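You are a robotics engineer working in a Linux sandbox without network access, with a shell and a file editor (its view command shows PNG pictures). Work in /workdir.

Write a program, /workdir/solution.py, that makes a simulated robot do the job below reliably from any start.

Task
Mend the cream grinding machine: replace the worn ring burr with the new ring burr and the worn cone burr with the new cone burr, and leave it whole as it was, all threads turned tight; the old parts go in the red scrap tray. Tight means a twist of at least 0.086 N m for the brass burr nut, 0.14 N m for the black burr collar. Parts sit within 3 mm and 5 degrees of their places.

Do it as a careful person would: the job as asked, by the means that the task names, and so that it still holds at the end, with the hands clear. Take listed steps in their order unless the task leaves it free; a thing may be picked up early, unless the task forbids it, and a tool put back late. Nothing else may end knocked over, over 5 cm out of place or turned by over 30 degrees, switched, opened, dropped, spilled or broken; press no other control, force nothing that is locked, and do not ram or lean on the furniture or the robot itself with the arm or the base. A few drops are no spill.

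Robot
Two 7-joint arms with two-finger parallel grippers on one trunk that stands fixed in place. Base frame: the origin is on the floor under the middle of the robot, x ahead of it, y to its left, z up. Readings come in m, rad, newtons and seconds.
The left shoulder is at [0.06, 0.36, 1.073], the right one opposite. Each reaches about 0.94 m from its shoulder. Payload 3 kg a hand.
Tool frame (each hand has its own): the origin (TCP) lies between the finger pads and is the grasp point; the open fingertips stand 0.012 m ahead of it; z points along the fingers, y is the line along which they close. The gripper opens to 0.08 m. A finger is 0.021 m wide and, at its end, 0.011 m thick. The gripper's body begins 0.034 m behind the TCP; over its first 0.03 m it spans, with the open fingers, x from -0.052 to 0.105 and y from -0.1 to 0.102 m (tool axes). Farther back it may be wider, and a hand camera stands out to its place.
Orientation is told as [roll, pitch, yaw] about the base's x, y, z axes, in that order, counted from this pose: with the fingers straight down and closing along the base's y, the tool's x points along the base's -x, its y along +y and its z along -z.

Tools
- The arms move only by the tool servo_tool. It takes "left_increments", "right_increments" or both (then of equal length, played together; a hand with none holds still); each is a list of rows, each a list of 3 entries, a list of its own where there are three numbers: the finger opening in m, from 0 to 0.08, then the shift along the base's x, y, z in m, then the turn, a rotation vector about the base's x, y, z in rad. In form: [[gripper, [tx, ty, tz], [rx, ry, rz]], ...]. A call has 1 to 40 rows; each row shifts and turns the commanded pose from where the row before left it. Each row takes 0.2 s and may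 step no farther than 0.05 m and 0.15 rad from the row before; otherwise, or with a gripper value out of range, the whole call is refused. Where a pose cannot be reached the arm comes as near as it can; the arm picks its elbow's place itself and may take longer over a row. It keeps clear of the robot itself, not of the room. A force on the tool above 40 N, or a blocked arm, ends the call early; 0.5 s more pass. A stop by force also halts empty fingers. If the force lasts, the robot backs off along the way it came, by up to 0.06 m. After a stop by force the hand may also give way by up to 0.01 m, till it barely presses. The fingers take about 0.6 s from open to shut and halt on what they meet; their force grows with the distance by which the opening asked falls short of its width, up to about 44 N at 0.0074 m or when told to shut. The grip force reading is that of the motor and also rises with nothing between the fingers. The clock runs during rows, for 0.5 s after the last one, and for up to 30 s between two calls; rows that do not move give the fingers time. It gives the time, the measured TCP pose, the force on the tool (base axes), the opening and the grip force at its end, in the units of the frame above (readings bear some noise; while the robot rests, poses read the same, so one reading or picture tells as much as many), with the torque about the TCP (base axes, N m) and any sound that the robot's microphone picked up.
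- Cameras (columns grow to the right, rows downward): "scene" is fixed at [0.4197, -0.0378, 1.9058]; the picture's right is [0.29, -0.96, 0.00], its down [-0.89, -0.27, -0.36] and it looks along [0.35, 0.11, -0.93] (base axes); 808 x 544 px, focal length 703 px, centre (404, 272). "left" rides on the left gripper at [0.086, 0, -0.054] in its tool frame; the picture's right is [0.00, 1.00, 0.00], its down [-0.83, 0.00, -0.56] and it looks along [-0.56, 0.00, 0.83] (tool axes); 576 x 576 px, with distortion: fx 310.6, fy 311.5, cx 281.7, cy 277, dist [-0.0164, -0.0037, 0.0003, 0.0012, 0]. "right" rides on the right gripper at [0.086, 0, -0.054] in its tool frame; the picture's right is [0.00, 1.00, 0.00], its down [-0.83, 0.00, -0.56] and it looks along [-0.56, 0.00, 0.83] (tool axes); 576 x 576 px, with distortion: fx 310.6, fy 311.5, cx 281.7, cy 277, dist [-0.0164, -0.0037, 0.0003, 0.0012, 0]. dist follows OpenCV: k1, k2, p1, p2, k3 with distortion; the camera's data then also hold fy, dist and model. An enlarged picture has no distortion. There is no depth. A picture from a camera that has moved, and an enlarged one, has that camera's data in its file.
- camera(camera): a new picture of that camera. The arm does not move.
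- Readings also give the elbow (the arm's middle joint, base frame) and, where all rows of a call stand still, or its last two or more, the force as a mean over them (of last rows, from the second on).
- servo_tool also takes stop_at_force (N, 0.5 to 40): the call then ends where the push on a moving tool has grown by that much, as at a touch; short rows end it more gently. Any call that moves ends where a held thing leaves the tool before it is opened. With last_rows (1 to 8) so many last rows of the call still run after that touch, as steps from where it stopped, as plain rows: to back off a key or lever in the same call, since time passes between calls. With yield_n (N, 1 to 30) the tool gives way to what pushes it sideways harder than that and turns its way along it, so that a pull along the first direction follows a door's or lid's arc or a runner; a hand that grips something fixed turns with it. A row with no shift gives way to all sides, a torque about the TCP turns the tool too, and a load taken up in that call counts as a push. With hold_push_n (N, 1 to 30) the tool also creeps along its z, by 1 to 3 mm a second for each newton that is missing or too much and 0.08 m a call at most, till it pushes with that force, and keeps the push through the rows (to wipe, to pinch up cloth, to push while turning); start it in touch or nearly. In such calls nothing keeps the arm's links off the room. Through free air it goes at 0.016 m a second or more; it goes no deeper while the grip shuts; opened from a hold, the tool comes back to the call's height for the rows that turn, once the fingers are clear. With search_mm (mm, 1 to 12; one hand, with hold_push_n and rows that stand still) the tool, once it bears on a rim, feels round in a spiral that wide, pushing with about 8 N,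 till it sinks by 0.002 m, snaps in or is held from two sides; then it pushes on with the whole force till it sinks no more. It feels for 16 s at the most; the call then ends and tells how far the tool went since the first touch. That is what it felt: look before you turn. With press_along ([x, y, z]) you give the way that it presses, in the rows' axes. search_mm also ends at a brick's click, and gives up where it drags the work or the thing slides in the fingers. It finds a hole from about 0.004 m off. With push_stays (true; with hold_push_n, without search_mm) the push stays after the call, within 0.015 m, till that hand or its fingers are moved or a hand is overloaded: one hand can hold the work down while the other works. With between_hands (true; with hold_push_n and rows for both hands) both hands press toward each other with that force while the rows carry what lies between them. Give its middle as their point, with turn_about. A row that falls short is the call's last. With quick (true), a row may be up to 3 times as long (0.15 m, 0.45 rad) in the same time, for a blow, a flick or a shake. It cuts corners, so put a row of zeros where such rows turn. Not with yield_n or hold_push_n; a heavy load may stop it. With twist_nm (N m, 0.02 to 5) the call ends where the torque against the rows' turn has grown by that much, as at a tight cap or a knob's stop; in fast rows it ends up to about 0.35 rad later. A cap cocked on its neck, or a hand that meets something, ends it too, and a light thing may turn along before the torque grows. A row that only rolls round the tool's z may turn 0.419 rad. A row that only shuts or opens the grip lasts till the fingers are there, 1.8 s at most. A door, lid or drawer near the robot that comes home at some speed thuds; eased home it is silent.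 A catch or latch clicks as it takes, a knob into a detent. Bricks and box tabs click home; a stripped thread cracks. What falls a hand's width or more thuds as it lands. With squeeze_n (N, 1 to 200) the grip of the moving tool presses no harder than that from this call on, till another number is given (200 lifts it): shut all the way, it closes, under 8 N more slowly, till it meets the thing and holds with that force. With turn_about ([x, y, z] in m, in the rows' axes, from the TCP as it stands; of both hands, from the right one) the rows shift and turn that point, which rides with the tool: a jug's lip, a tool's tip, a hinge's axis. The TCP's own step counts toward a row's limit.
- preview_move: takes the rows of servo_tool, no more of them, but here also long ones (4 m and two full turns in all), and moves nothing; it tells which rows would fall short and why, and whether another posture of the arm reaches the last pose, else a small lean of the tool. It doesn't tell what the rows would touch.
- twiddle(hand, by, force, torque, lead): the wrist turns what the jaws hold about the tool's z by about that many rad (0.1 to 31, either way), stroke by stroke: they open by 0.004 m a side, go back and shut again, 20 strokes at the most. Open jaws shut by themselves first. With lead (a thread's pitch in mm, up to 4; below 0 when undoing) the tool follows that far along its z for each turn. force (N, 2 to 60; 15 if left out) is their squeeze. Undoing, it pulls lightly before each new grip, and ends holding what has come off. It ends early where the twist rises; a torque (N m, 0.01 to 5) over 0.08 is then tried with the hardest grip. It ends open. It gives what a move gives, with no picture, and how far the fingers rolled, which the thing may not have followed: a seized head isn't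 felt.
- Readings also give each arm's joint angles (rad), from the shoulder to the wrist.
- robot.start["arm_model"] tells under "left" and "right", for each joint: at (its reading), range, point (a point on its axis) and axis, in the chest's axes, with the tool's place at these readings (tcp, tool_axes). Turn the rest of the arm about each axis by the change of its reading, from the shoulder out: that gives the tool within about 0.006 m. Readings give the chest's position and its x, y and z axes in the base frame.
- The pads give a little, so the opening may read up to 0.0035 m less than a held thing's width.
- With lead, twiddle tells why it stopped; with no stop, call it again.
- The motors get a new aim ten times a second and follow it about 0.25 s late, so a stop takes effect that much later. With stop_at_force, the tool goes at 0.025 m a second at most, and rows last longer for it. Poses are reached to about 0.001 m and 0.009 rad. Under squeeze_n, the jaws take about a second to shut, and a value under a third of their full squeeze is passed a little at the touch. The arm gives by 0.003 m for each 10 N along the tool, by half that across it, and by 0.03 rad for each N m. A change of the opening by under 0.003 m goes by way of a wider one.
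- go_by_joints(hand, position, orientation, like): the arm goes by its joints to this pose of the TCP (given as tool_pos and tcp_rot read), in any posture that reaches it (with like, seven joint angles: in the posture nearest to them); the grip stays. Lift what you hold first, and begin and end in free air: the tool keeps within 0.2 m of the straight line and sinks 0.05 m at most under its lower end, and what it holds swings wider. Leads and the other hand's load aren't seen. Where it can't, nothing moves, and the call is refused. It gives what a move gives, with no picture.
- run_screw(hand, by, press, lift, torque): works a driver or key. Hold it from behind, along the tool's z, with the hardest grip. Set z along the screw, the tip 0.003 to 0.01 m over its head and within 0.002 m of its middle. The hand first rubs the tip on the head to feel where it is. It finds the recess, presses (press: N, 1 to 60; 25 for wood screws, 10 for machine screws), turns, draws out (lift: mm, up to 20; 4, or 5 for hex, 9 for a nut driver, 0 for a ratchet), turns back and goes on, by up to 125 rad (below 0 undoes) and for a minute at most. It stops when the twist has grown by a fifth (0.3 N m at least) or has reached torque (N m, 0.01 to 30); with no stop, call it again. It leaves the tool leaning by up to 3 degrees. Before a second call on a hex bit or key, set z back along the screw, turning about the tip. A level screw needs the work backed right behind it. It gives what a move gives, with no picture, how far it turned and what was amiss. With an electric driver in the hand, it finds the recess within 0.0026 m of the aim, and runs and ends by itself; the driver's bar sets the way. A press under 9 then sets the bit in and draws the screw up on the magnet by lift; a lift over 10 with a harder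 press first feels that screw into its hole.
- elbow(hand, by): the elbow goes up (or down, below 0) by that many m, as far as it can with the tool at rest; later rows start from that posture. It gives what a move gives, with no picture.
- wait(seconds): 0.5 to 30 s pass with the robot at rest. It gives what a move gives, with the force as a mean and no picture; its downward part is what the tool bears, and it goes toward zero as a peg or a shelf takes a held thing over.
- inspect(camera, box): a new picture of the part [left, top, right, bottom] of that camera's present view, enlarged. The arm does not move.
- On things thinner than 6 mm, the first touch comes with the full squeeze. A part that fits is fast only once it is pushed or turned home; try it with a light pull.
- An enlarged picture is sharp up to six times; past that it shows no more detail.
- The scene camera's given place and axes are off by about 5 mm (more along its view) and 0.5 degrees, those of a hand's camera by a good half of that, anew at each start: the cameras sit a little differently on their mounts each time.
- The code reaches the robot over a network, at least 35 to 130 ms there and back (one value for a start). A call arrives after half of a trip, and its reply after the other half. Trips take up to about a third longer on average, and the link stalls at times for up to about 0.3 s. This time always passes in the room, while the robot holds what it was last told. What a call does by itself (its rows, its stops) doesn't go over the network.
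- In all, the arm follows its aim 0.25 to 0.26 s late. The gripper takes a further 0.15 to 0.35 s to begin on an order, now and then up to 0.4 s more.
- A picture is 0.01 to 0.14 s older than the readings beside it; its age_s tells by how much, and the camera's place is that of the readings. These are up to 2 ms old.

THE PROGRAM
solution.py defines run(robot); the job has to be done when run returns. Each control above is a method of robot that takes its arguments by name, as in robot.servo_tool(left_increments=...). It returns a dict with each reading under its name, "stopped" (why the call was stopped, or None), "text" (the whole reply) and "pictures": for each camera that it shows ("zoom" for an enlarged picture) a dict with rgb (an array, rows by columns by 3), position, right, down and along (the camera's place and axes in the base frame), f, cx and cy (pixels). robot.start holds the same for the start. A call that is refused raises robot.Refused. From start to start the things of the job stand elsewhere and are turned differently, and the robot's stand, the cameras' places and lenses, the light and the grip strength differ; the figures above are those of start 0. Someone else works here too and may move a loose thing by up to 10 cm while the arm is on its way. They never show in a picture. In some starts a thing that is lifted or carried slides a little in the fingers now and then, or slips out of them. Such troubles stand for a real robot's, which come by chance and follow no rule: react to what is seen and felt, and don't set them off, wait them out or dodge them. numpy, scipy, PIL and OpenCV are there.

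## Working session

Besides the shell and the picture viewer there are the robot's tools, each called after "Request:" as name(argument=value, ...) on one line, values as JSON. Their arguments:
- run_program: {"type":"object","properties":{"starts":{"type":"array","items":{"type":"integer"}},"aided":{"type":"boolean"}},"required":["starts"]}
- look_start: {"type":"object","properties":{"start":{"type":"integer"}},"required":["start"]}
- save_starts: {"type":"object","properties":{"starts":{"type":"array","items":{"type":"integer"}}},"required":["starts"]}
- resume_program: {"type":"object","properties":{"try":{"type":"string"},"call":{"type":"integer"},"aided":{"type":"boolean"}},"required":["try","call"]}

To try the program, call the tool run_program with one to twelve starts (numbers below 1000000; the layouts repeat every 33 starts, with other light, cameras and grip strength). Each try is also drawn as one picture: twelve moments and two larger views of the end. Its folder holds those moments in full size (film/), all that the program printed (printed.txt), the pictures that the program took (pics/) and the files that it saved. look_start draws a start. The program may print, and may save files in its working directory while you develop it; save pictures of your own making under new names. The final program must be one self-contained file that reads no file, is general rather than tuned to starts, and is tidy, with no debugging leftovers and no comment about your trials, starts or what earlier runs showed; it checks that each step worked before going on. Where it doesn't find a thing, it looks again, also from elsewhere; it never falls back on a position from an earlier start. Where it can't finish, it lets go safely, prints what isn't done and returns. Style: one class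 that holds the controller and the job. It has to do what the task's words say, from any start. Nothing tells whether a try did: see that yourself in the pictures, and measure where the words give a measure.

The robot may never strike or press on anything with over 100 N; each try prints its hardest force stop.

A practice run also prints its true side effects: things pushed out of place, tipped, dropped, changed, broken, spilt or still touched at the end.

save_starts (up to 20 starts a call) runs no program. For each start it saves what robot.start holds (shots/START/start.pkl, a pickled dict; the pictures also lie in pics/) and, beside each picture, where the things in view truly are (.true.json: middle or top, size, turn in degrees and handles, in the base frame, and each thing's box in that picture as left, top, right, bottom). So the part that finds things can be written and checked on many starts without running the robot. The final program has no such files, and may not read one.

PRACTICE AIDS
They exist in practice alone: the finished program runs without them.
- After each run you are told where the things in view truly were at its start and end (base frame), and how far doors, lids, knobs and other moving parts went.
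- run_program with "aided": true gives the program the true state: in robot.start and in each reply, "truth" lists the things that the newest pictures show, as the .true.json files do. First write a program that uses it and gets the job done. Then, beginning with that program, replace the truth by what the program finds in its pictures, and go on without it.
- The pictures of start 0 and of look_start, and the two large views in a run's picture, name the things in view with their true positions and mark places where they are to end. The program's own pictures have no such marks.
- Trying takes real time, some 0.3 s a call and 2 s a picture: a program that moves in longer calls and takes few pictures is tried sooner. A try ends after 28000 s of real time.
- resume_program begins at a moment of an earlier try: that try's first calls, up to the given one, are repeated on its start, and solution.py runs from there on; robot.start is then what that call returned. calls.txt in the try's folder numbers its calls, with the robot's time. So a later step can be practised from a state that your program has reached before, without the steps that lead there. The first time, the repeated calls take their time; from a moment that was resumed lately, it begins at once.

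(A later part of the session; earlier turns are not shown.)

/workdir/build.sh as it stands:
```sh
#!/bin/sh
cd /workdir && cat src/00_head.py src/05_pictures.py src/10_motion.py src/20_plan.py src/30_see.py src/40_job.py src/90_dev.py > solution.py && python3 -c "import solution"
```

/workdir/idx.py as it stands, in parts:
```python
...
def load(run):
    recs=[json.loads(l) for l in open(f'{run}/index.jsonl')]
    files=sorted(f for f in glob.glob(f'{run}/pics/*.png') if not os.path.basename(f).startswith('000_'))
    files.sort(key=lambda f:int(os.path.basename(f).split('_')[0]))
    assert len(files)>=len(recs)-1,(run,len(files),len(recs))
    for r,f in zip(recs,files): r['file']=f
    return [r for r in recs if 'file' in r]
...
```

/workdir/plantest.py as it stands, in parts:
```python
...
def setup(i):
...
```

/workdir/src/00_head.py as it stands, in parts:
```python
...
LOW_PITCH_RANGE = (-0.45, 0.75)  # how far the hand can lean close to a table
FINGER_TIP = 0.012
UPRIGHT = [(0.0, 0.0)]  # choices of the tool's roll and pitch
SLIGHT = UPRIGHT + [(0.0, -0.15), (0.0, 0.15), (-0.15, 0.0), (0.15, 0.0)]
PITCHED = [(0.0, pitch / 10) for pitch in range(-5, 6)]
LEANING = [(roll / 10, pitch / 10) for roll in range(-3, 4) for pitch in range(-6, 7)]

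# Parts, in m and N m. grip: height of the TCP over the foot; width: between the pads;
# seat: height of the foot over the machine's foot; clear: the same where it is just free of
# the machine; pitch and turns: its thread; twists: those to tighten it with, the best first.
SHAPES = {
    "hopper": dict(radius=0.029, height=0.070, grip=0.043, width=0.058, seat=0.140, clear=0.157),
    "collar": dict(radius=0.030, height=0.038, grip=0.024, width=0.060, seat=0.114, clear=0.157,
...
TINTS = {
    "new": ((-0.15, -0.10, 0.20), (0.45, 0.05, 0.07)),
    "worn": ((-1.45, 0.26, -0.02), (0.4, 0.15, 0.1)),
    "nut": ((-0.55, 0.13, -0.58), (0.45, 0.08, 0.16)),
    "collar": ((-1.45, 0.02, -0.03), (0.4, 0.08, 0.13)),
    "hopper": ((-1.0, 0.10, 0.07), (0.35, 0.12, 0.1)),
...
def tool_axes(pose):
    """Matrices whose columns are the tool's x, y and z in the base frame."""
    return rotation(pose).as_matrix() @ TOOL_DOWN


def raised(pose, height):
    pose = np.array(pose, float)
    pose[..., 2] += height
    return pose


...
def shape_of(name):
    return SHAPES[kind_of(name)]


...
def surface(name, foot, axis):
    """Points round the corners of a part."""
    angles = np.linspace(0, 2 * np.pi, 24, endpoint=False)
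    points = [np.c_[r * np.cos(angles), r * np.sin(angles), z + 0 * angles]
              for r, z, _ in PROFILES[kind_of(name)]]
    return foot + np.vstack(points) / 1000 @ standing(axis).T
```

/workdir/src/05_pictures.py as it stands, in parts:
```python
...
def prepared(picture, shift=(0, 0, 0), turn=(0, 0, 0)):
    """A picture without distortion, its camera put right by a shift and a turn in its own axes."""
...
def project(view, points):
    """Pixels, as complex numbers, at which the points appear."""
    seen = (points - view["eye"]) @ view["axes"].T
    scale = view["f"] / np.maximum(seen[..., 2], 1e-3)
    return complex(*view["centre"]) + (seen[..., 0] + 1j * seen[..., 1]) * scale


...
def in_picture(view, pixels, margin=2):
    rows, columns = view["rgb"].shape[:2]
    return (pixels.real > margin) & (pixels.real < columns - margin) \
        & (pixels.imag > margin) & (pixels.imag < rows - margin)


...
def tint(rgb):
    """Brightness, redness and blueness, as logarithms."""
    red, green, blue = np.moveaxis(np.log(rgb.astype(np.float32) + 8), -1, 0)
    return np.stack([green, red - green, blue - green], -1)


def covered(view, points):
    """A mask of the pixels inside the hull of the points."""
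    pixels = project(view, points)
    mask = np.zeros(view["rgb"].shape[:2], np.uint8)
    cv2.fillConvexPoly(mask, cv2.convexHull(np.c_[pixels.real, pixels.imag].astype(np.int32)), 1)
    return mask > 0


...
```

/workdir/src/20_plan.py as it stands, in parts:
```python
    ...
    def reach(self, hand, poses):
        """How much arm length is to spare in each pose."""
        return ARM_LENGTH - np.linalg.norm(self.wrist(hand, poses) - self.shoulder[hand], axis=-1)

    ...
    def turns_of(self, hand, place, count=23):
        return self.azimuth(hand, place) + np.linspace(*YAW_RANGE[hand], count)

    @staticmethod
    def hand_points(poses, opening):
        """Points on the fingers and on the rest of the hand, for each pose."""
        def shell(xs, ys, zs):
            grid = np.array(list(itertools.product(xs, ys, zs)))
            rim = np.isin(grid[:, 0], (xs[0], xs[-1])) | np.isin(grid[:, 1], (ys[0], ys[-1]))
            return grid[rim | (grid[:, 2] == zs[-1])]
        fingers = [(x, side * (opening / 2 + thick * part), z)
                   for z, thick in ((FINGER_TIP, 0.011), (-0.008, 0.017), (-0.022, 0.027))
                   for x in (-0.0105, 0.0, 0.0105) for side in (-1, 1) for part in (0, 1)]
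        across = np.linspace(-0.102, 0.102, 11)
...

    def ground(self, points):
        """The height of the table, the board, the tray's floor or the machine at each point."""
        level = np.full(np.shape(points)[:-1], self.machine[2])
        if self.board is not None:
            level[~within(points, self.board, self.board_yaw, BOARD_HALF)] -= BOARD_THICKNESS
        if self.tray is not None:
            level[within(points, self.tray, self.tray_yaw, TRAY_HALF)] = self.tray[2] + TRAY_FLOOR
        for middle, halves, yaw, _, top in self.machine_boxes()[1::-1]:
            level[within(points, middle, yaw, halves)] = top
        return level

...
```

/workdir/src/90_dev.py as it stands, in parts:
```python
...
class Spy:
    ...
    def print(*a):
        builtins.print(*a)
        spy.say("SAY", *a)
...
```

```bash
cd /workdir && cat plantest.py lg.sh c.sh pv.py; ls runs | tr '\n' ' '; ls runs/015_start104 | head -20; df -h /workdir | tail -1
```

```text
import pickle, json, time, sys, numpy as np, solution as S
np.set_printoptions(precision=3,suppress=True,linewidth=200)
class R: Refused=Exception
TRUE = {"hopper": "bean hopper", "collar": "black burr collar", "new ring": "new ring burr", "new cone": "new cone burr"}
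def setup(i):
    r=R(); r.start=pickle.load(open(f'shots/{i}/start.pkl','rb'))
    T={}
    for c in ['scene','left','right']:
        for t in json.load(open(f'shots/{i}/pics/000_{c}.true.json'))['things']: T[t['name']]=t
    j=S.BurrChange(r)
    foot=lambda n: np.r_[T[TRUE[n]]['centre'][:2],T[TRUE[n]]['foot_top_z'][0]]
    j.machine=foot('collar')-0.114*S.UP; j.tray=np.array(T['scrap']['top'])-0.004*S.UP
    j.board=j.machine+(0.02,0,0)
    for n in('new ring','new cone'):
        t=T[TRUE[n]]
        if t['tilt']>3:
            a=np.radians(t['tilt']); axis=np.array([-np.sin(a),0,np.cos(a)])
            j.loose[n]=(np.array(t['centre'])-0.012*axis,axis)
        else: j.loose[n]=(foot(n),S.UP)
    return j
def hold(j,h,n):
    j.held[h]=n; j.in_hand[h]=(np.array([0,0,S.shape_of(n)['grip']]),np.array([0,0,-1.]))
if __name__=='__main__':
  for i in (map(int,sys.argv[1:]) if len(sys.argv)>1 else range(33)):
    j=setup(i)
    t0=time.time(); out=[]
    f=j.fitters(); h=f[-1]
    for n in reversed(S.OLD_BUILD):
        j.fitted.remove(n); hold(j,h,n)
        if n.startswith('worn'):
            if h!='right':
                p=j.free_spot(h,n,['right']); out.append(('stage',(p-np.r_[j.machine,0,0,0])[[0,1,5]].round(2).tolist()))
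            hold(j,'right',n)
            p=j.tray_pose('right',n); ref=j.tray
        else: p=j.free_spot(h,n,f); ref=j.machine
        if p is None: out.append((n,None)); continue
        j.loose[n]=(np.r_[p[:2],j.ground(p[:3])],S.UP); out.append((n,(p-np.r_[ref,0,0,0])[[0,1,3,4,5]].round(3).tolist()))
    o2=[]
    for n in S.NEW_BUILD:
        o={hh:j.pick_pose(hh,n) for hh in S.HANDS}
        o2.append((n,{k[0]:(round(float(v[0]),3),v[1][3:5].round(1).tolist()) for k,v in o.items() if v}))
        if not any(o[hh] for hh in f) and any(o.values()):
            hh=[k for k in o if o[k]][0]; hold(j,hh,n); p=j.free_spot(hh,n,f)
            j.loose[n]=(np.r_[p[:2],j.ground(p[:3])],S.UP)
            o={hh:j.pick_pose(hh,n) for hh in f}
            o2.append(('over',(p[:2]-j.machine[:2]).round(2).tolist(),{k[0]:(round(float(v[0]),3),v[1][3:5].round(1).tolist()) for k,v in o.items() if v}))
        j.loose.pop(n); j.fitted.append(n)
    print(i,j.machine[:2],f,f'{time.time()-t0:.1f}s',[o for o in out if o[0].startswith(("worn","stage")) or o[1] is None],'\n     ',[o for o in o2 if o[0] in('new cone','new ring','over') or not o[1]],flush=True)
#!/bin/bash
# lg.sh run-glob  from-pattern  nlines  [all]
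f=$(ls -d runs/$1 | tail -1)/log.txt
if [ -n "$4" ]; then grep -m1 -A100000 -- "$2" $f; else grep -m1 -A100000 -- "$2" $f | grep -v "^  #[0-9]* [0-9.]* "; fi | sed "s/(0\.[0-9]*, 0\.[0-9]*, 0\.[0-9]*) foot/foot/; s/close_up//; s/ burr//g" | head -$3 | cut -c1-${W:-230}
#!/bin/bash
# c.sh run first last : compact log lines between two call numbers
f=$(ls -d runs/$1 | tail -1)/log.txt
awk -v a=$2 -v b=$3 '/^  #/{n=substr($1,2)+0} n>=a && n<=b' $f | sed -E "s/(fetch|put_down|lift_off|fit|set_down|pick|find)>([a-z_]+>[a-z_])/\2/; s/(fetch|put_down|lift_off|fit|set_down|pick|find)>([a-z_]+>[a-z_])/\2/; s/>set_fingers//; s/>close_up//; s/; the commanded pose is now the measured one//; s/the force on the tool changed by as much as was asked/F/; s/the torque grew by the amount asked/T/; s/stopped in row/row/; s/ \((left|right) hand\)//; s/\{.*\} //; s/, /,/g; s/\(0\.[0-9]*,0\.[0-9]*,0\.[0-9]*\) foot/foot/; s/ burr//g; s/^ +//" | cut -c1-${W:-200}
# pv.py out cols size run:k run:k ...
import sys, glob, idx, cv2, numpy as np
out,cols,size=sys.argv[1],int(sys.argv[2]),int(sys.argv[3])
ims=[]
for a in sys.argv[4:]:
    run,ks=a.split(':'); run=sorted(glob.glob('runs/'+run))[-1]; recs=idx.load(run)
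    for k in ks.split(','):
        r=recs[int(k)]; im=cv2.imread(r['file'])
        if r['hand']!='scene': im=im[::-1,::-1].copy()
        s=size/max(im.shape[:2]); im=cv2.resize(im,None,fx=s,fy=s,interpolation=cv2.INTER_AREA if s<1 else cv2.INTER_CUBIC)
        c=np.zeros((size,size,3),np.uint8); c[:im.shape[0],:im.shape[1]]=im[:size,:size]
        t=f"{run[5:].replace('start','')}:{k} {r['hand'][0]} {r['tag'].replace('>close_up','').split('>')[-1]}"
        cv2.putText(c,t,(4,14),0,0.45,(0,0,0),3); cv2.putText(c,t,(4,14),0,0.45,(0,255,255),1); ims.append(c)
while len(ims)%cols: ims.append(np.zeros_like(ims[0]))
cv2.imwrite(out,np.vstack([np.hstack(ims[i:i+cols]) for i in range(0,len(ims),cols)]))
003_start0 004_start0 005_start0 006_start0 007_start0 008_start0 009_start0 010_start0 011_start3 012_start3 012_start8 013_start0 013_start1 013_start12 013_start13 013_start15 013_start17 013_start2 013_start22 013_start27 013_start32 013_start5 013_start6 014_start0 015_start100 015_start101 015_start103 015_start104 015_start105 015_start111 015_start114 015_start117 015_start126 015_start129 015_start131 015_start99 016_start7 calls.txt
film
film.png
index.jsonl
log.txt
pics
printed.txt
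solution.py
/dev/vda        252G  2.5G   79G   4% /
```

```bash
cd /workdir && cat idx.py; head -c 1500 runs/015_start104/index.jsonl; echo; sed -n 1,60p e8.py; cat runs/015_start104/printed.txt | head
```

```text
import json, glob, os, numpy as np, cv2
def load(run):
    recs=[json.loads(l) for l in open(f'{run}/index.jsonl')]
    files=sorted(f for f in glob.glob(f'{run}/pics/*.png') if not os.path.basename(f).startswith('000_'))
    files.sort(key=lambda f:int(os.path.basename(f).split('_')[0]))
    assert len(files)>=len(recs)-1,(run,len(files),len(recs))
    for r,f in zip(recs,files): r['file']=f
    return [r for r in recs if 'file' in r]
if __name__=='__main__':
    import sys
    for r in load(sys.argv[1]): print(r['k'],r['call'],r['hand'],r['tag'],r['file'].split('/')[-1])
{"k": 0, "call": 1, "tag": "survey>find_machine>picture", "hand": "scene", "kind": "scene", "meta": {"position": [0.5327, -0.0883, 1.8562], "right": [0.0722, -0.9974, 0.0], "down": [-0.9776, -0.0708, -0.1984], "along": [0.1979, 0.0143, -0.9801], "f": 694.2, "cx": 404.0, "cy": 272.0, "age_s": 0.057}, "truth": [{"name": "new cone burr", "centre": [0.759, 0.021, 0.764], "size": [0.032, 0.032, 0.024], "yaw": -59.0, "tilt": 0, "foot_top_z": [0.752, 0.776]}, {"name": "new ring burr", "centre": [0.813, 0.113, 0.764], "size": [0.046, 0.046, 0.024], "yaw": -168.0, "tilt": 0, "foot_top_z": [0.752, 0.776]}, {"name": "bean hopper", "centre": [0.713, -0.09, 0.923], "size": [0.058, 0.058, 0.062], "yaw": -90.0, "tilt": 0, "foot_top_z": [0.892, 0.954]}, {"name": "black burr collar", "centre": [0.713, -0.09, 0.885], "size": [0.06, 0.06, 0.038], "yaw": -90.0, "tilt": 0, "foot_top_z": [0.866, 0.904]}, {"name": "walnut hopper lid", "centre": [0.713, -0.09, 0.955], "size": [0.058, 0.058, 0.014], "yaw": -90.0, "tilt":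 0, "foot_top_z": [0.948, 0.962]}, {"name": "scrap", "top": [0.808, -0.335, 0.756], "size": [0.134, 0.094], "yaw": -90.0}], "pose": null, "width": null, "build": ["worn cone", "nut", "worn ring", "collar", "hopper"], "held": {"left": null, "right": null}, "mount": [[0.0, 0.0, 0.0], [0.0, 0.0, 0.0]], "machine": null, "tint": null}
{"k": 1, "call": 2, "tag": "survey>find_machine>picture", "hand": "right", "kind": "right", "meta": {"position": [0.4208, -0.3756, 1.2027], "right": [-0.0004
def run(robot):
    x=X(robot); h='right'; x.scene=robot.start['pictures']['scene']
    M=np.array([0.763,-0.04,0])
    def prev(h,pos,rv=(0,0,0)):
        r=robot.preview_move(**{h+'_increments':[[0.08,[float(v) for v in np.array(pos)-x.pos(h)],list(rv)]]}); print('PREVIEW',h,pos,{k:v for k,v in r.items() if k not in('truth','pictures','text')})
    for xx in (0.84,0.85,0.86,0.87): prev('left',[xx,0.36,0.9])
    for xx in (0.83,0.84,0.85,0.86): prev('left',[xx,0.36,1.02])
    for xx in (0.84,0.85,0.86): prev('left',[xx,0.36,0.77])
    r=x.move('left',[0.5,0.42,1.1],extra=3); print(r['text'])
    try: x.rows(h,[[0.08,[0,0,-0.0002],[0,0,0.3]]]*4,'rollshift')
    except robot.Refused as e: print('REFUSED',e)
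    x.move('left',[0.9,0.42,1.1],extra=3,tag='too far'); 
    x.by('left',[-0.1,0,0],extra=3,tag='back')
    x.move('left',[0.5,0.42,1.1],extra=3)
    # probe body thickness against the machine's right side: camera away from the machine
    x.move(h,[0.763,-0.2,1.0],[0,0,np.pi/2],g=0.0)
    for z in (0.80,0.77):
        x.goto(h,[0.763,-0.16,z],[0,0,np.pi/2])
        x.by(h,[0,0.06,0],step=0.002,stop_at_force=2.5,tag='probe')
        x.by(h,[0,-0.02,0])
    x.cam('scene'); x.pt('machine')
    x.move(h,[0.70,-0.2,1.0],[0,0,np.pi/2])
    x.move(h,[0.62,-0.1,1.05],[0,0,0],g=0.08)
    x.move('left',[0.62,0.12,1.0],[0,-0.5,-np.pi/2],extra=2)
    x.cam('left')
    x.move(h,[0.62,-0.1,1.05],[0,0,np.pi/2],g=0.08,extra=2)
    x.cam('left')
    print(x.upd(robot.wait(seconds=1))['text'])
the nut holds against a twist of 0.16 N m
the collar holds against a twist of 0.22 N m
the machine is hard to make out
the machine is hard to make out
the machine is hard to make out
the machine is hard to make out
the machine is hard to make out
the collar holds against a twist of 0.22 N m
the machine is mended
```

```bash
cd /workdir && cat > col.py <<'EOF'
import glob, idx, cv2, numpy as np, pickle, solution as S
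NAMES={"bean hopper":"hopper","black burr collar":"collar","new ring burr":"new ring","new cone burr":"new cone","worn ring burr":"worn ring","worn cone burr":"worn cone","brass burr nut":"nut"}
out=[]
for run in sorted(glob.glob('runs/01[45]_*')):
    for r in idx.load(run):
        if r['hand']=='scene' or r['tint'] is None or not r['truth']: continue
        tag=r['tag']
        if 'look_in_hand' in tag: continue
        m=dict(r['meta']); m['rgb']=cv2.imread(r['file'])[...,::-1].copy()
        for k in('position','right','down','along'): m[k]=np.array(m[k])
        v=S.prepared(m,*np.array(r['mount']))
        T=S.tint(v['rgb'])-r['tint']
        for t in r['truth']:
            n=NAMES.get(t['name'])
            if not n or t['tilt']>3: continue
            foot=np.r_[t['centre'][:2],t['foot_top_z'][0]]
            on=foot[2]>0.85
            if on and 'look_at_machine' not in tag: continue
            if on:
                tops=[NAMES[u['name']] for u in r['truth'] if u['name'] in NAMES and u['foot_top_z'][0]>0.85]
                order=['worn cone','new cone','nut','worn ring','new ring','collar','hopper']
                if n!=max(tops,key=order.index): continue
            pts=S.surface(n,foot,S.UP)
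            if not S.in_picture(v,S.project(v,pts)).all(): continue
            mask=S.covered(v,pts)
            if mask.sum()<60: continue
            px=T[mask]; px=px[np.random.choice(len(px),min(len(px),400),replace=False)]
            out.append(dict(run=run[5:],k=r['k'],name=n,on=on,zoom=r['kind']=='zoom',px=px,tint=r['tint'],hand=r['hand'],n=mask.sum()))
pickle.dump(out,open('col.pkl','wb'))
print(len(out))
EOF
python3 col.py && cat > col2.py <<'EOF'
import pickle, numpy as np, solution as S, itertools
np.set_printoptions(precision=2,suppress=True,linewidth=200)
out=pickle.load(open('col.pkl','rb'))
for n in ["new ring","new cone","worn ring","worn cone","nut","collar","hopper"]:
    for on in (False,True):
        o=[x for x in out if x['name']==n and x['on']==on and x['zoom']]
        if not o: continue
        med=np.array([np.median(x['px'],0) for x in o])
        mean,sp=S.TINTS[n.split()[0]]
        lk=np.array([np.exp(-0.5*(((x['px']-mean)/sp)**2).sum(1)).mean() for x in o])
        print(f"{n:10s} on={on} n={len(o)} med min {med.min(0)} mean {med.mean(0)} max {med.max(0)} like {np.percentile(lk,[0,5,25,50])}")
print({(x['run'],x['hand']):np.round(x['tint'],2).tolist() for x in out})
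EOF
python3 col2.py
```

```text
547
new ring   on=False n=29 med min [-0.58 -0.14  0.06] mean [-0.13 -0.11  0.2 ] max [ 0.3  -0.05  0.24] like [0.32 0.34 0.38 0.42]
new ring   on=True n=16 med min [-0.68 -0.13  0.18] mean [-0.39 -0.12  0.21] max [-0.1  -0.11  0.24] like [0.36 0.37 0.39 0.41]
new cone   on=False n=48 med min [-0.78 -0.13 -0.56] mean [-0.05 -0.1   0.16] max [0.27 0.14 0.23] like [0.   0.28 0.5  0.61]
new cone   on=True n=20 med min [-0.59 -0.15  0.2 ] mean [-0.22 -0.14  0.23] max [ 0.02 -0.12  0.26] like [0.38 0.39 0.45 0.48]
worn ring  on=False n=41 med min [-1.53 -0.12 -0.07] mean [-1.2   0.26  0.01] max [0.17 0.42 0.24] like [0.   0.11 0.18 0.33]
worn ring  on=True n=12 med min [-1.43  0.12 -0.04] mean [-1.28  0.14 -0.02] max [-1.16  0.15 -0.  ] like [0.24 0.25 0.27 0.28]
worn cone  on=False n=65 med min [-2.01  0.15 -0.08] mean [-1.36  0.24 -0.02] max [-0.89  0.52  0.05] like [0.14 0.19 0.32 0.36]
worn cone  on=True n=11 med min [-1.75  0.11 -0.02] mean [-1.49  0.14 -0.  ] max [-1.03  0.15  0.03] like [0.27 0.29 0.33 0.35]
nut        on=False n=22 med min [-0.86  0.08 -0.58] mean [-0.65  0.13 -0.55] max [-0.28  0.15 -0.45] like [0.29 0.34 0.43 0.46]
nut        on=True n=31 med min [-0.94  0.11 -0.59] mean [-0.74  0.13 -0.54] max [-0.53  0.15 -0.51] like [0.45 0.47 0.54 0.59]
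collar     on=False n=20 med min [-1.64 -0.02 -0.06] mean [-1.46  0.01 -0.  ] max [-1.18  0.04  0.07] like [0.19 0.2  0.24 0.28]
collar     on=True n=97 med min [-1.53 -0.13  0.11] mean [-1.18 -0.1   0.18] max [-0.75 -0.06  0.24] like [0.01 0.02 0.03 0.05]
hopper     on=False n=19 med min [-1.24  0.03  0.04] mean [-1.05  0.06  0.09] max [-0.89  0.16  0.11] like [0.41 0.45 0.5  0.53]
hopper     on=True n=18 med min [-1.1   0.03  0.06] mean [-0.98  0.05  0.09] max [-0.88  0.13  0.12] like [0.54 0.54 0.57 0.6 ]
{('014_start0', 'left'): [4.88, 0.16, -0.3], ('014_start0', 'right'): [4.89, 0.12, -0.29], ('015_start100', 'left'): [5.01, 0.14, -0.27], ('015_start100', 'right'): [5.0, 0.13, -0.24], ('015_start103', 'left'): [4.88, 0.14, -0.23], ('015_start103', 'right'): [5.01, 0.17, -0.22], ('015_start104', 'left'): [5.06, 0.17, -0.22], ('015_start104', 'right'): [4.9, 0.12, -0.17], ('015_start105', 'left'): [5.08, 0.17, -0.33], ('015_start105', 'right'): [5.15, 0.16, -0.29], ('015_start111', 'left'): [4.86, 0.12, -0.26], ('015_start111', 'right'): [5.0, 0.08, -0.22], ('015_start114', 'left'): [5.06, 0.08, -0.24], ('015_start114', 'right'): [4.98, 0.15, -0.29], ('015_start117', 'left'): [4.84, 0.1, -0.22], ('015_start117', 'right'): [4.94, 0.12, -0.21], ('015_start126', 'left'): [5.21, 0.16, -0.29], ('015_start126', 'right'): [5.27, 0.19, -0.26], ('015_start129', 'left'): [5.18, 0.17, -0.25], ('015_start129', 'right'): [5.23, 0.13, -0.22], ('015_start131', 'left'): [4.95, 0.14, -0.24], ('015_start131', 'right'): [5.06, 0.1, -0.2], ('015_start99', 'left'): [4.92, 0.1, -0.26], ('015_start99', 'right'): [5.06, 0.11, -0.23]}
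```

```bash
cd /workdir && python3 - <<'EOF'
import re
p='src/20_plan.py'; s=open(p).read()
a=s.index("    @staticmethod\n    def hand_points"); b=s.index("    def ground(")
s=s[:a]+'''    @staticmethod
    def hand_points(poses, opening):
        """Points on the fingers and on the rest of the hand, for each pose."""
        fingers = [(x, side * (opening / 2 + thick * part), z)
                   for z, thick in ((FINGER_TIP, 0.011), (-0.008, 0.017), (-0.022, 0.027))
                   for x in (-0.0105, 0.0, 0.0105) for side in (-1, 1) for part in (0, 1)]
        axes = np.swapaxes(tool_axes(poses), 1, 2)
        return [poses[:, None, :3] + points @ axes for points in (np.array(fingers), HAND_BODY)]

'''+s[b:]
open(p,'w').write(s)
p='src/00_head.py'; s=open(p).read()
s=s.replace('''FINGER_TIP = 0.012
''','''FINGER_TIP = 0.012
HAND_BODY = np.array([point for xs, half_y, count, zs in (
    ((-0.022, 0.0, 0.022), 0.102, 11, (-0.034,)),  # the gripper's body
    ((-0.027, 0.027), 0.102, 11, (-0.053,)),
    ((-0.032, 0.032), 0.102, 11, (-0.072, -0.103)),
    ((-0.052,), 0.021, 3, (-0.046, -0.066, -0.086)),  # its plug
    ((0.05, 0.07, 0.106), 0.016, 2, (-0.034, -0.06, -0.085)),  # the camera
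    ((-0.052, 0.052), 0.03, 3, (-0.103,)),  # the flange
    ((-0.056, 0.0, 0.056), 0.09, 5, (-0.125, -0.155)),
) for point in itertools.product(xs, np.linspace(-half_y, half_y, count), zs)])
''')
open(p,'w').write(s)
EOF
sh build.sh && cat > bf.py <<'EOF'
import plantest as P, solution as S, numpy as np, itertools, sys
np.set_printoptions(precision=4,suppress=True,linewidth=200)
print(len(S.HAND_BODY))
j=P.setup(int(sys.argv[1])); name=sys.argv[2]
j.fitted=[] if name=='new cone' else ['new cone','nut']
foot,_=j.loose[name]; print(j.machine,j.loose)
sh=S.shape_of(name)
for hand in S.HANDS:
  for mode,opening,off,dz in (('grip',sh['width']+0.012,0,sh['grip']),('wall',0.016,0.017,0.028),('hook',0.08,0.05,0.028)):
    best=[]
    yaws=j.turns_of(hand,foot,90)
    for side in ((0,) if mode=='grip' else (-1,1)):
     for roll in np.arange(-0.55,0.56,0.05):
      poses=np.array([[0,0,0,roll,p,y] for p in np.arange(-0.6,0.61,0.05) for y in yaws])
      ax=S.tool_axes(poses)
      if mode=='grip':
          poses[:,:3]=S.raised(foot,dz); poses[:,2]+=np.abs(np.sin(roll))*0.01
      else:
          # fingertip's inner face lies 11 mm from the ring's middle, 8 mm deep
          flat=ax[:,:,1]*(1,1,0); flat/=np.linalg.norm(flat,axis=1,keepdims=True)
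          tip=S.raised(foot,0.016)+side*0.009*flat
          poses[:,:3]=tip+side*opening/2*ax[:,:,1]-0.012*ax[:,:,2]
      sp=j.reach(hand,poses); poses=poses[sp>-0.01]; sp=sp[sp>-0.01]
      if not len(poses): continue
      room=j.room(hand,poses,opening,target=name)
      m=np.minimum(room,sp); k=np.argmax(m); best.append((m[k],room[k],sp[k],poses[k]))
    best.sort(key=lambda b:-b[0])
    for b in best[:3]: print(hand,mode,np.array(b[:3]),b[3])
EOF
python3 bf.py 21 "new ring"; python3 bf.py 15 "new cone" | grep -v "wall\|hook"
```

```text
162
[0.713 0.01  0.752] {'new ring': (array([0.819, 0.008, 0.752]), array([0., 0., 1.])), 'new cone': (array([0.587, 0.06 , 0.752]), array([0., 0., 1.]))}
left grip [0.001  0.001  0.0011] [ 0.819   0.008   0.7807  0.55    0.     -3.1028]
left grip [-0.0003 -0.0003 -0.0002] [ 0.819   0.008   0.7798  0.45    0.05   -3.163 ]
left grip [-0.0005 -0.0005  0.001 ] [ 0.819   0.008   0.7803  0.5    -0.35   -2.5618]
left wall [0.0014 0.0014 0.0017] [ 0.817   0.0293  0.7753  0.45   -0.05   -3.0427]
left wall [0.0014 0.0014 0.0025] [ 0.8219  0.0296  0.7747  0.5     0.1    -3.2832]
left wall [0.0009 0.0009 0.0014] [ 0.8182  0.029   0.7759  0.4     0.     -3.1028]
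left hook [0.0053 0.0053 0.0098] [ 0.8278  0.0579  0.7656 -0.35   -0.15   -0.1573]
left hook [0.0044 0.0046 0.0044] [ 0.8304  0.0575  0.7676 -0.3    -0.15   -0.2174]
left hook [0.0038 0.0038 0.005 ] [ 0.83    0.0575  0.7697 -0.25   -0.15   -0.2174]
right grip [-0.0011 -0.0011 -0.0006] [ 0.819   0.008   0.7807 -0.55    0.      3.0597]
right grip [-0.0016 -0.0016 -0.0007] [ 0.819   0.008   0.7803 -0.5     0.05    3.1198]
right grip [-0.0021 -0.0019 -0.0021] [ 0.819   0.008   0.7798 -0.45   -0.3     2.5187]
right wall [0.0005 0.0005 0.0005] [ 0.8197 -0.0138  0.7747 -0.5     0.05    3.1799]
right wall [-0.0007  0.0007 -0.0007] [ 0.8282  0.0134  0.782  -0.55   -0.25    2.5788]
right wall [-0.0009  0.0002 -0.0009] [ 0.8197 -0.0134  0.7753 -0.45    0.05    3.1799]
right hook [0.0036 0.0037 0.0036] [ 0.8283 -0.0419  0.7676  0.3    -0.15    0.1743]
right hook [0.0035 0.0035 0.0036] [ 0.8246 -0.0424  0.7656 -0.35    0.1     3.2401]
right hook [0.0032 0.0054 0.0032] [ 0.8286 -0.0418  0.7656  0.35   -0.15    0.1743]
162
[0.713 0.01  0.752] {'new ring': (array([0.647, 0.165, 0.752]), array([0., 0., 1.])), 'new cone': (array([ 0.688, -0.08 ,  0.752]), array([0., 0., 1.]))}
left grip [0.0051 0.0054 0.0051] [ 0.688  -0.08    0.7795  0.15   -0.45    0.8681]
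left grip [0.0047 0.0047 0.0074] [ 0.688  -0.08    0.7785  0.05   -0.5     1.0484]
left grip [0.0046 0.0046 0.0052] [ 0.688  -0.08    0.78    0.2    -0.4     0.7478]
right grip [0.0091 0.0091 0.0993] [ 0.688  -0.08    0.7823  0.45   -0.4     1.1042]
right grip [0.0089 0.0089 0.1768] [ 0.688  -0.08    0.7823 -0.45   -0.4     2.0059]
right grip [0.0082 0.0082 0.1076] [ 0.688  -0.08    0.7819  0.4    -0.4     1.1042]
```

```bash
cd /workdir && cat > bf.py <<'EOF'
import plantest as P, solution as S, numpy as np, itertools, sys
np.set_printoptions(precision=4,suppress=True,linewidth=200)
j=P.setup(int(sys.argv[1])); name=sys.argv[2]
j.fitted=[] if name=='new cone' else ['new cone','nut']
foot,_=j.loose[name]
sh=S.shape_of(name)
for hand in S.HANDS:
  for opening in (0.016,0.04,0.06,0.08):
    best=[]
    yaws=j.turns_of(hand,foot,110)
    for side in (-1,1):
     for roll in np.arange(-0.5,0.51,0.04):
      poses=np.array([[0,0,0,roll,p,y] for p in np.arange(-0.6,0.61,0.04) for y in yaws])
      ax=S.tool_axes(poses)
      flat=ax[:,:,1]*(1,1,0); flat/=np.linalg.norm(flat,axis=1,keepdims=True)
      tip=S.raised(foot,0.018)+side*0.009*flat
      poses[:,:3]=tip+side*opening/2*ax[:,:,1]-0.012*ax[:,:,2]
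      sp=j.reach(hand,poses); poses=poses[sp>-0.005]; sp=sp[sp>-0.005]
      if not len(poses): continue
      room=j.room(hand,poses,opening,target=name)
      low=j.hand_points(poses,opening)[0][...,2].min(1)-0.752
      m=np.minimum(np.minimum(room,sp),low+0.002); k=np.argmax(m); best.append((m[k],room[k],sp[k],low[k],poses[k]))
    best.sort(key=lambda b:-b[0])
    for b in best[:2]: print(hand,opening,np.array(b[:4]),b[4])
EOF
time python3 bf.py 21 "new ring"
```

```text
left 0.016 [0.0021 0.0021 0.0026 0.0046] [ 0.8201  0.0297  0.7767  0.5     0.04   -3.1971]
left 0.016 [0.0017 0.0018 0.0017 0.0056] [ 0.8201  0.0295  0.7772  0.46    0.04   -3.1971]
left 0.04 [ 0.0015  0.0025  0.0028 -0.0005] [ 0.8267  0.0389  0.7746  0.34    0.16   -3.3935]
left 0.04 [ 0.001   0.001   0.0043 -0.0009] [ 0.8176  0.04    0.7737  0.38    0.     -3.099 ]
left 0.06 [0.0011 0.0016 0.0011 0.0014] [ 0.8269  0.0481  0.7751  0.22    0.12   -3.3444]
left 0.06 [ 0.0008  0.0008  0.0011 -0.0003] [ 0.8173  0.049   0.7739  0.26    0.     -3.099 ]
left 0.08 [0.0022 0.0022 0.0085 0.0002] [ 0.8287  0.0576  0.7746 -0.18   -0.16   -0.2031]
left 0.08 [0.002  0.002  0.0085 0.0002] [ 0.8287  0.0576  0.7746  0.18    0.16   -3.3444]
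right 0.016 [0.0006 0.0006 0.0008 0.0046] [ 0.8194 -0.0138  0.7767 -0.5     0.04    3.1651]
right 0.016 [-0.0004  0.0005 -0.0004  0.0056] [ 0.8194 -0.0135  0.7772 -0.46    0.04    3.1651]
right 0.04 [ 0.0007  0.0007  0.0024 -0.0008] [ 0.8272 -0.0228  0.7746 -0.34    0.2     3.4105]
right 0.04 [-0.0002 -0.0002  0.0031  0.0011] [ 0.8269 -0.0226  0.7754 -0.3     0.2     3.4105]
right 0.06 [ 0.0003  0.0005  0.0011 -0.0017] [ 0.8277 -0.0321  0.7738 -0.26    0.16    3.3614]
right 0.06 [-0.0008 -0.0008  0.0011  0.001 ] [ 0.8274 -0.032   0.7751 -0.22    0.16    3.3614]
right 0.08 [0.0018 0.0018 0.0018 0.0002] [ 0.8296 -0.0414  0.7746  0.18   -0.16    0.2201]
right 0.08 [0.0013 0.0013 0.0018 0.0002] [ 0.8295 -0.0414  0.7746 -0.18    0.16    3.3614]
real	2m7.903s
user	2m0.848s
sys	0m3.733s
```

```bash
cd /workdir && tail -c 600 runs/015_start117/calls.txt; echo; n=$(grep -c "^  #" runs/015_start117/log.txt); echo $n; W=230 ./c.sh 015_start117 $((n-16)) $n | grep -v "locate\|has_colour" | tail -32
```

```text
014.3 s servo_tool
585 1017.0 s servo_tool
586 1017.1 s camera
587 1017.4 s inspect
588 1020.5 s inspect
589 1025.8 s servo_tool
590 1029.3 s servo_tool
591 1029.4 s inspect
592 1035.1 s servo_tool
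593 1035.2 s inspect
594 1040.9 s servo_tool
595 1041.9 s servo_tool
596 1042.8 s servo_tool
597 1043.8 s servo_tool
598 1046.0 s servo_tool
599 1047.1 s servo_tool
600 1048.1 s servo_tool
601 1050.9 s servo_tool
602 1051.8 s servo_tool
603 1052.8 s servo_tool
604 1053.8 s servo_tool
605 1055.3 s servo_tool
606 1057.1 s servo_tool
607 1057.2 s inspect
608 1058.3 s servo_tool
609 1059.3 s servo_tool

609
#593 PIC 111 right zoom look_at
-> look_at ['right','collar'] True
#594 1040.9 close_on>home_in r n4 p[0.7527,-0.0387,0.9242] e[-1.4,-0.1,0.8] r[-0.002,-0.808,1.553] F[-0.24,0.02,-0.15] T0.01 w0.08 g0.0   cpu4.7
#595 1041.9 close_on>home_in r n2 p[0.7534,-0.0378,0.9237] e[-1.8,0.8,1.0] r[-0.002,-0.799,1.553] F[-1.0,-0.2,0.1] T0.04 w0.08 g0.0  
#596 1042.8 close_on>home_in r n2 p[0.7534,-0.0378,0.9238] e[-2.2,1.3,1.3] r[-0.002,-0.799,1.553] F[0.0,0.2,-0.1] T0.02 w0.08 g0.1  
#597 1043.8 close_on>home_in r n2 p[0.7542,-0.0381,0.9238] e[-1.9,1.5,1.6] r[-0.002,-0.799,1.553] F[1.1,0.6,0.3] T0.03 w0.08 g0.0  
#598 1046.0 close_on>feel r n8 p[0.7554,-0.0392,0.8873] e[-0.7,0.4,1.1] r[-0.004,-0.799,1.553] F[0.3,0.0,0.1] T0.02 w0.08 g0.1 
#599 1047.1 close_on>home_in r n3 p[0.7532,-0.0389,0.8864] e[-0.9,-0.3,1.0] r[-0.011,-0.806,1.558] F[-0.27,0.09,0.18] T0.01 w0.08 g0.1  
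#600 1048.1 close_on>home_in r n2 p[0.7539,-0.0381,0.8856] e[-0.9,0.3,1.1] r[-0.002,-0.799,1.553] F[-0.1,-0.3,-0.2] T0.0 w0.08 g0.1  
#601 1050.9 close_on>grip r n1 p[0.754,-0.0381,0.8855] e[-0.8,0.3,1.0] r[0.003,-0.803,1.55] F[0.03,-0.07,0.12] T0.0 w0.0001 g0.1 
#602 1051.8 close_on>grip r n2 p[0.7539,-0.0381,0.8855] e[-0.9,0.3,1.0] r[0.003,-0.803,1.55] F[0.0,-0.02,0.02] T0.01 w0.0001 g0.1  
#603 1052.8 close_on>grip r n2 p[0.754,-0.0381,0.8855] e[-0.8,0.3,1.0] r[0.003,-0.803,1.55] F[0.31,0.08,0.22] T0.02 w0.0001 g0.1  
#604 1053.8 close_on>grip r n2 p[0.754,-0.0381,0.8855] e[-0.8,0.3,1.0] r[0.003,-0.803,1.55] F[-0.28,0.12,0.1] T0.03 w0.0001 g0.1  
#605 1055.3 close_on r n1 p[0.754,-0.0381,0.8855] e[-0.8,0.3,1.0] r[0.003,-0.803,1.55] F[0.12,-0.1,0.08] T-0.01 w0.08 g0.1  
#606 1057.1 pick>close_on r n6 p[0.7526,-0.0389,0.9464] e[-1.5,-0.3,1.0] r[-0.007,-0.81,1.555] F[-0.39,0.52,0.11] T-0.03 w0.08 g0.1  
#607 PIC 112 right zoom look_at
-> look_at ['right','collar'] True
SAY stopped: the collar did not get to the machine
#608 1058.3 _run_code>withdraw>go l n2 p[0.4787,0.4014,1.1048] e[-1.1,1.4,1.8] r[-0.002,0.0,0.004] F[0.06,-0.04,-0.04] T0.02 w0.08 g0.0  
#609 1059.3 _run_code>withdraw>go r n15 p[0.7386,-0.0589,0.958] e[258.8,341.1,-145.0] r[-0.005,-0.763,1.462] F[0.5,-0.1,-0.2] T0.05 w0.08 g0.0  the right forearm leant on something,up to 61 N | row 3: the force on the tool passed 
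SAY not done: the collar to the machine,the hopper to the machine
```

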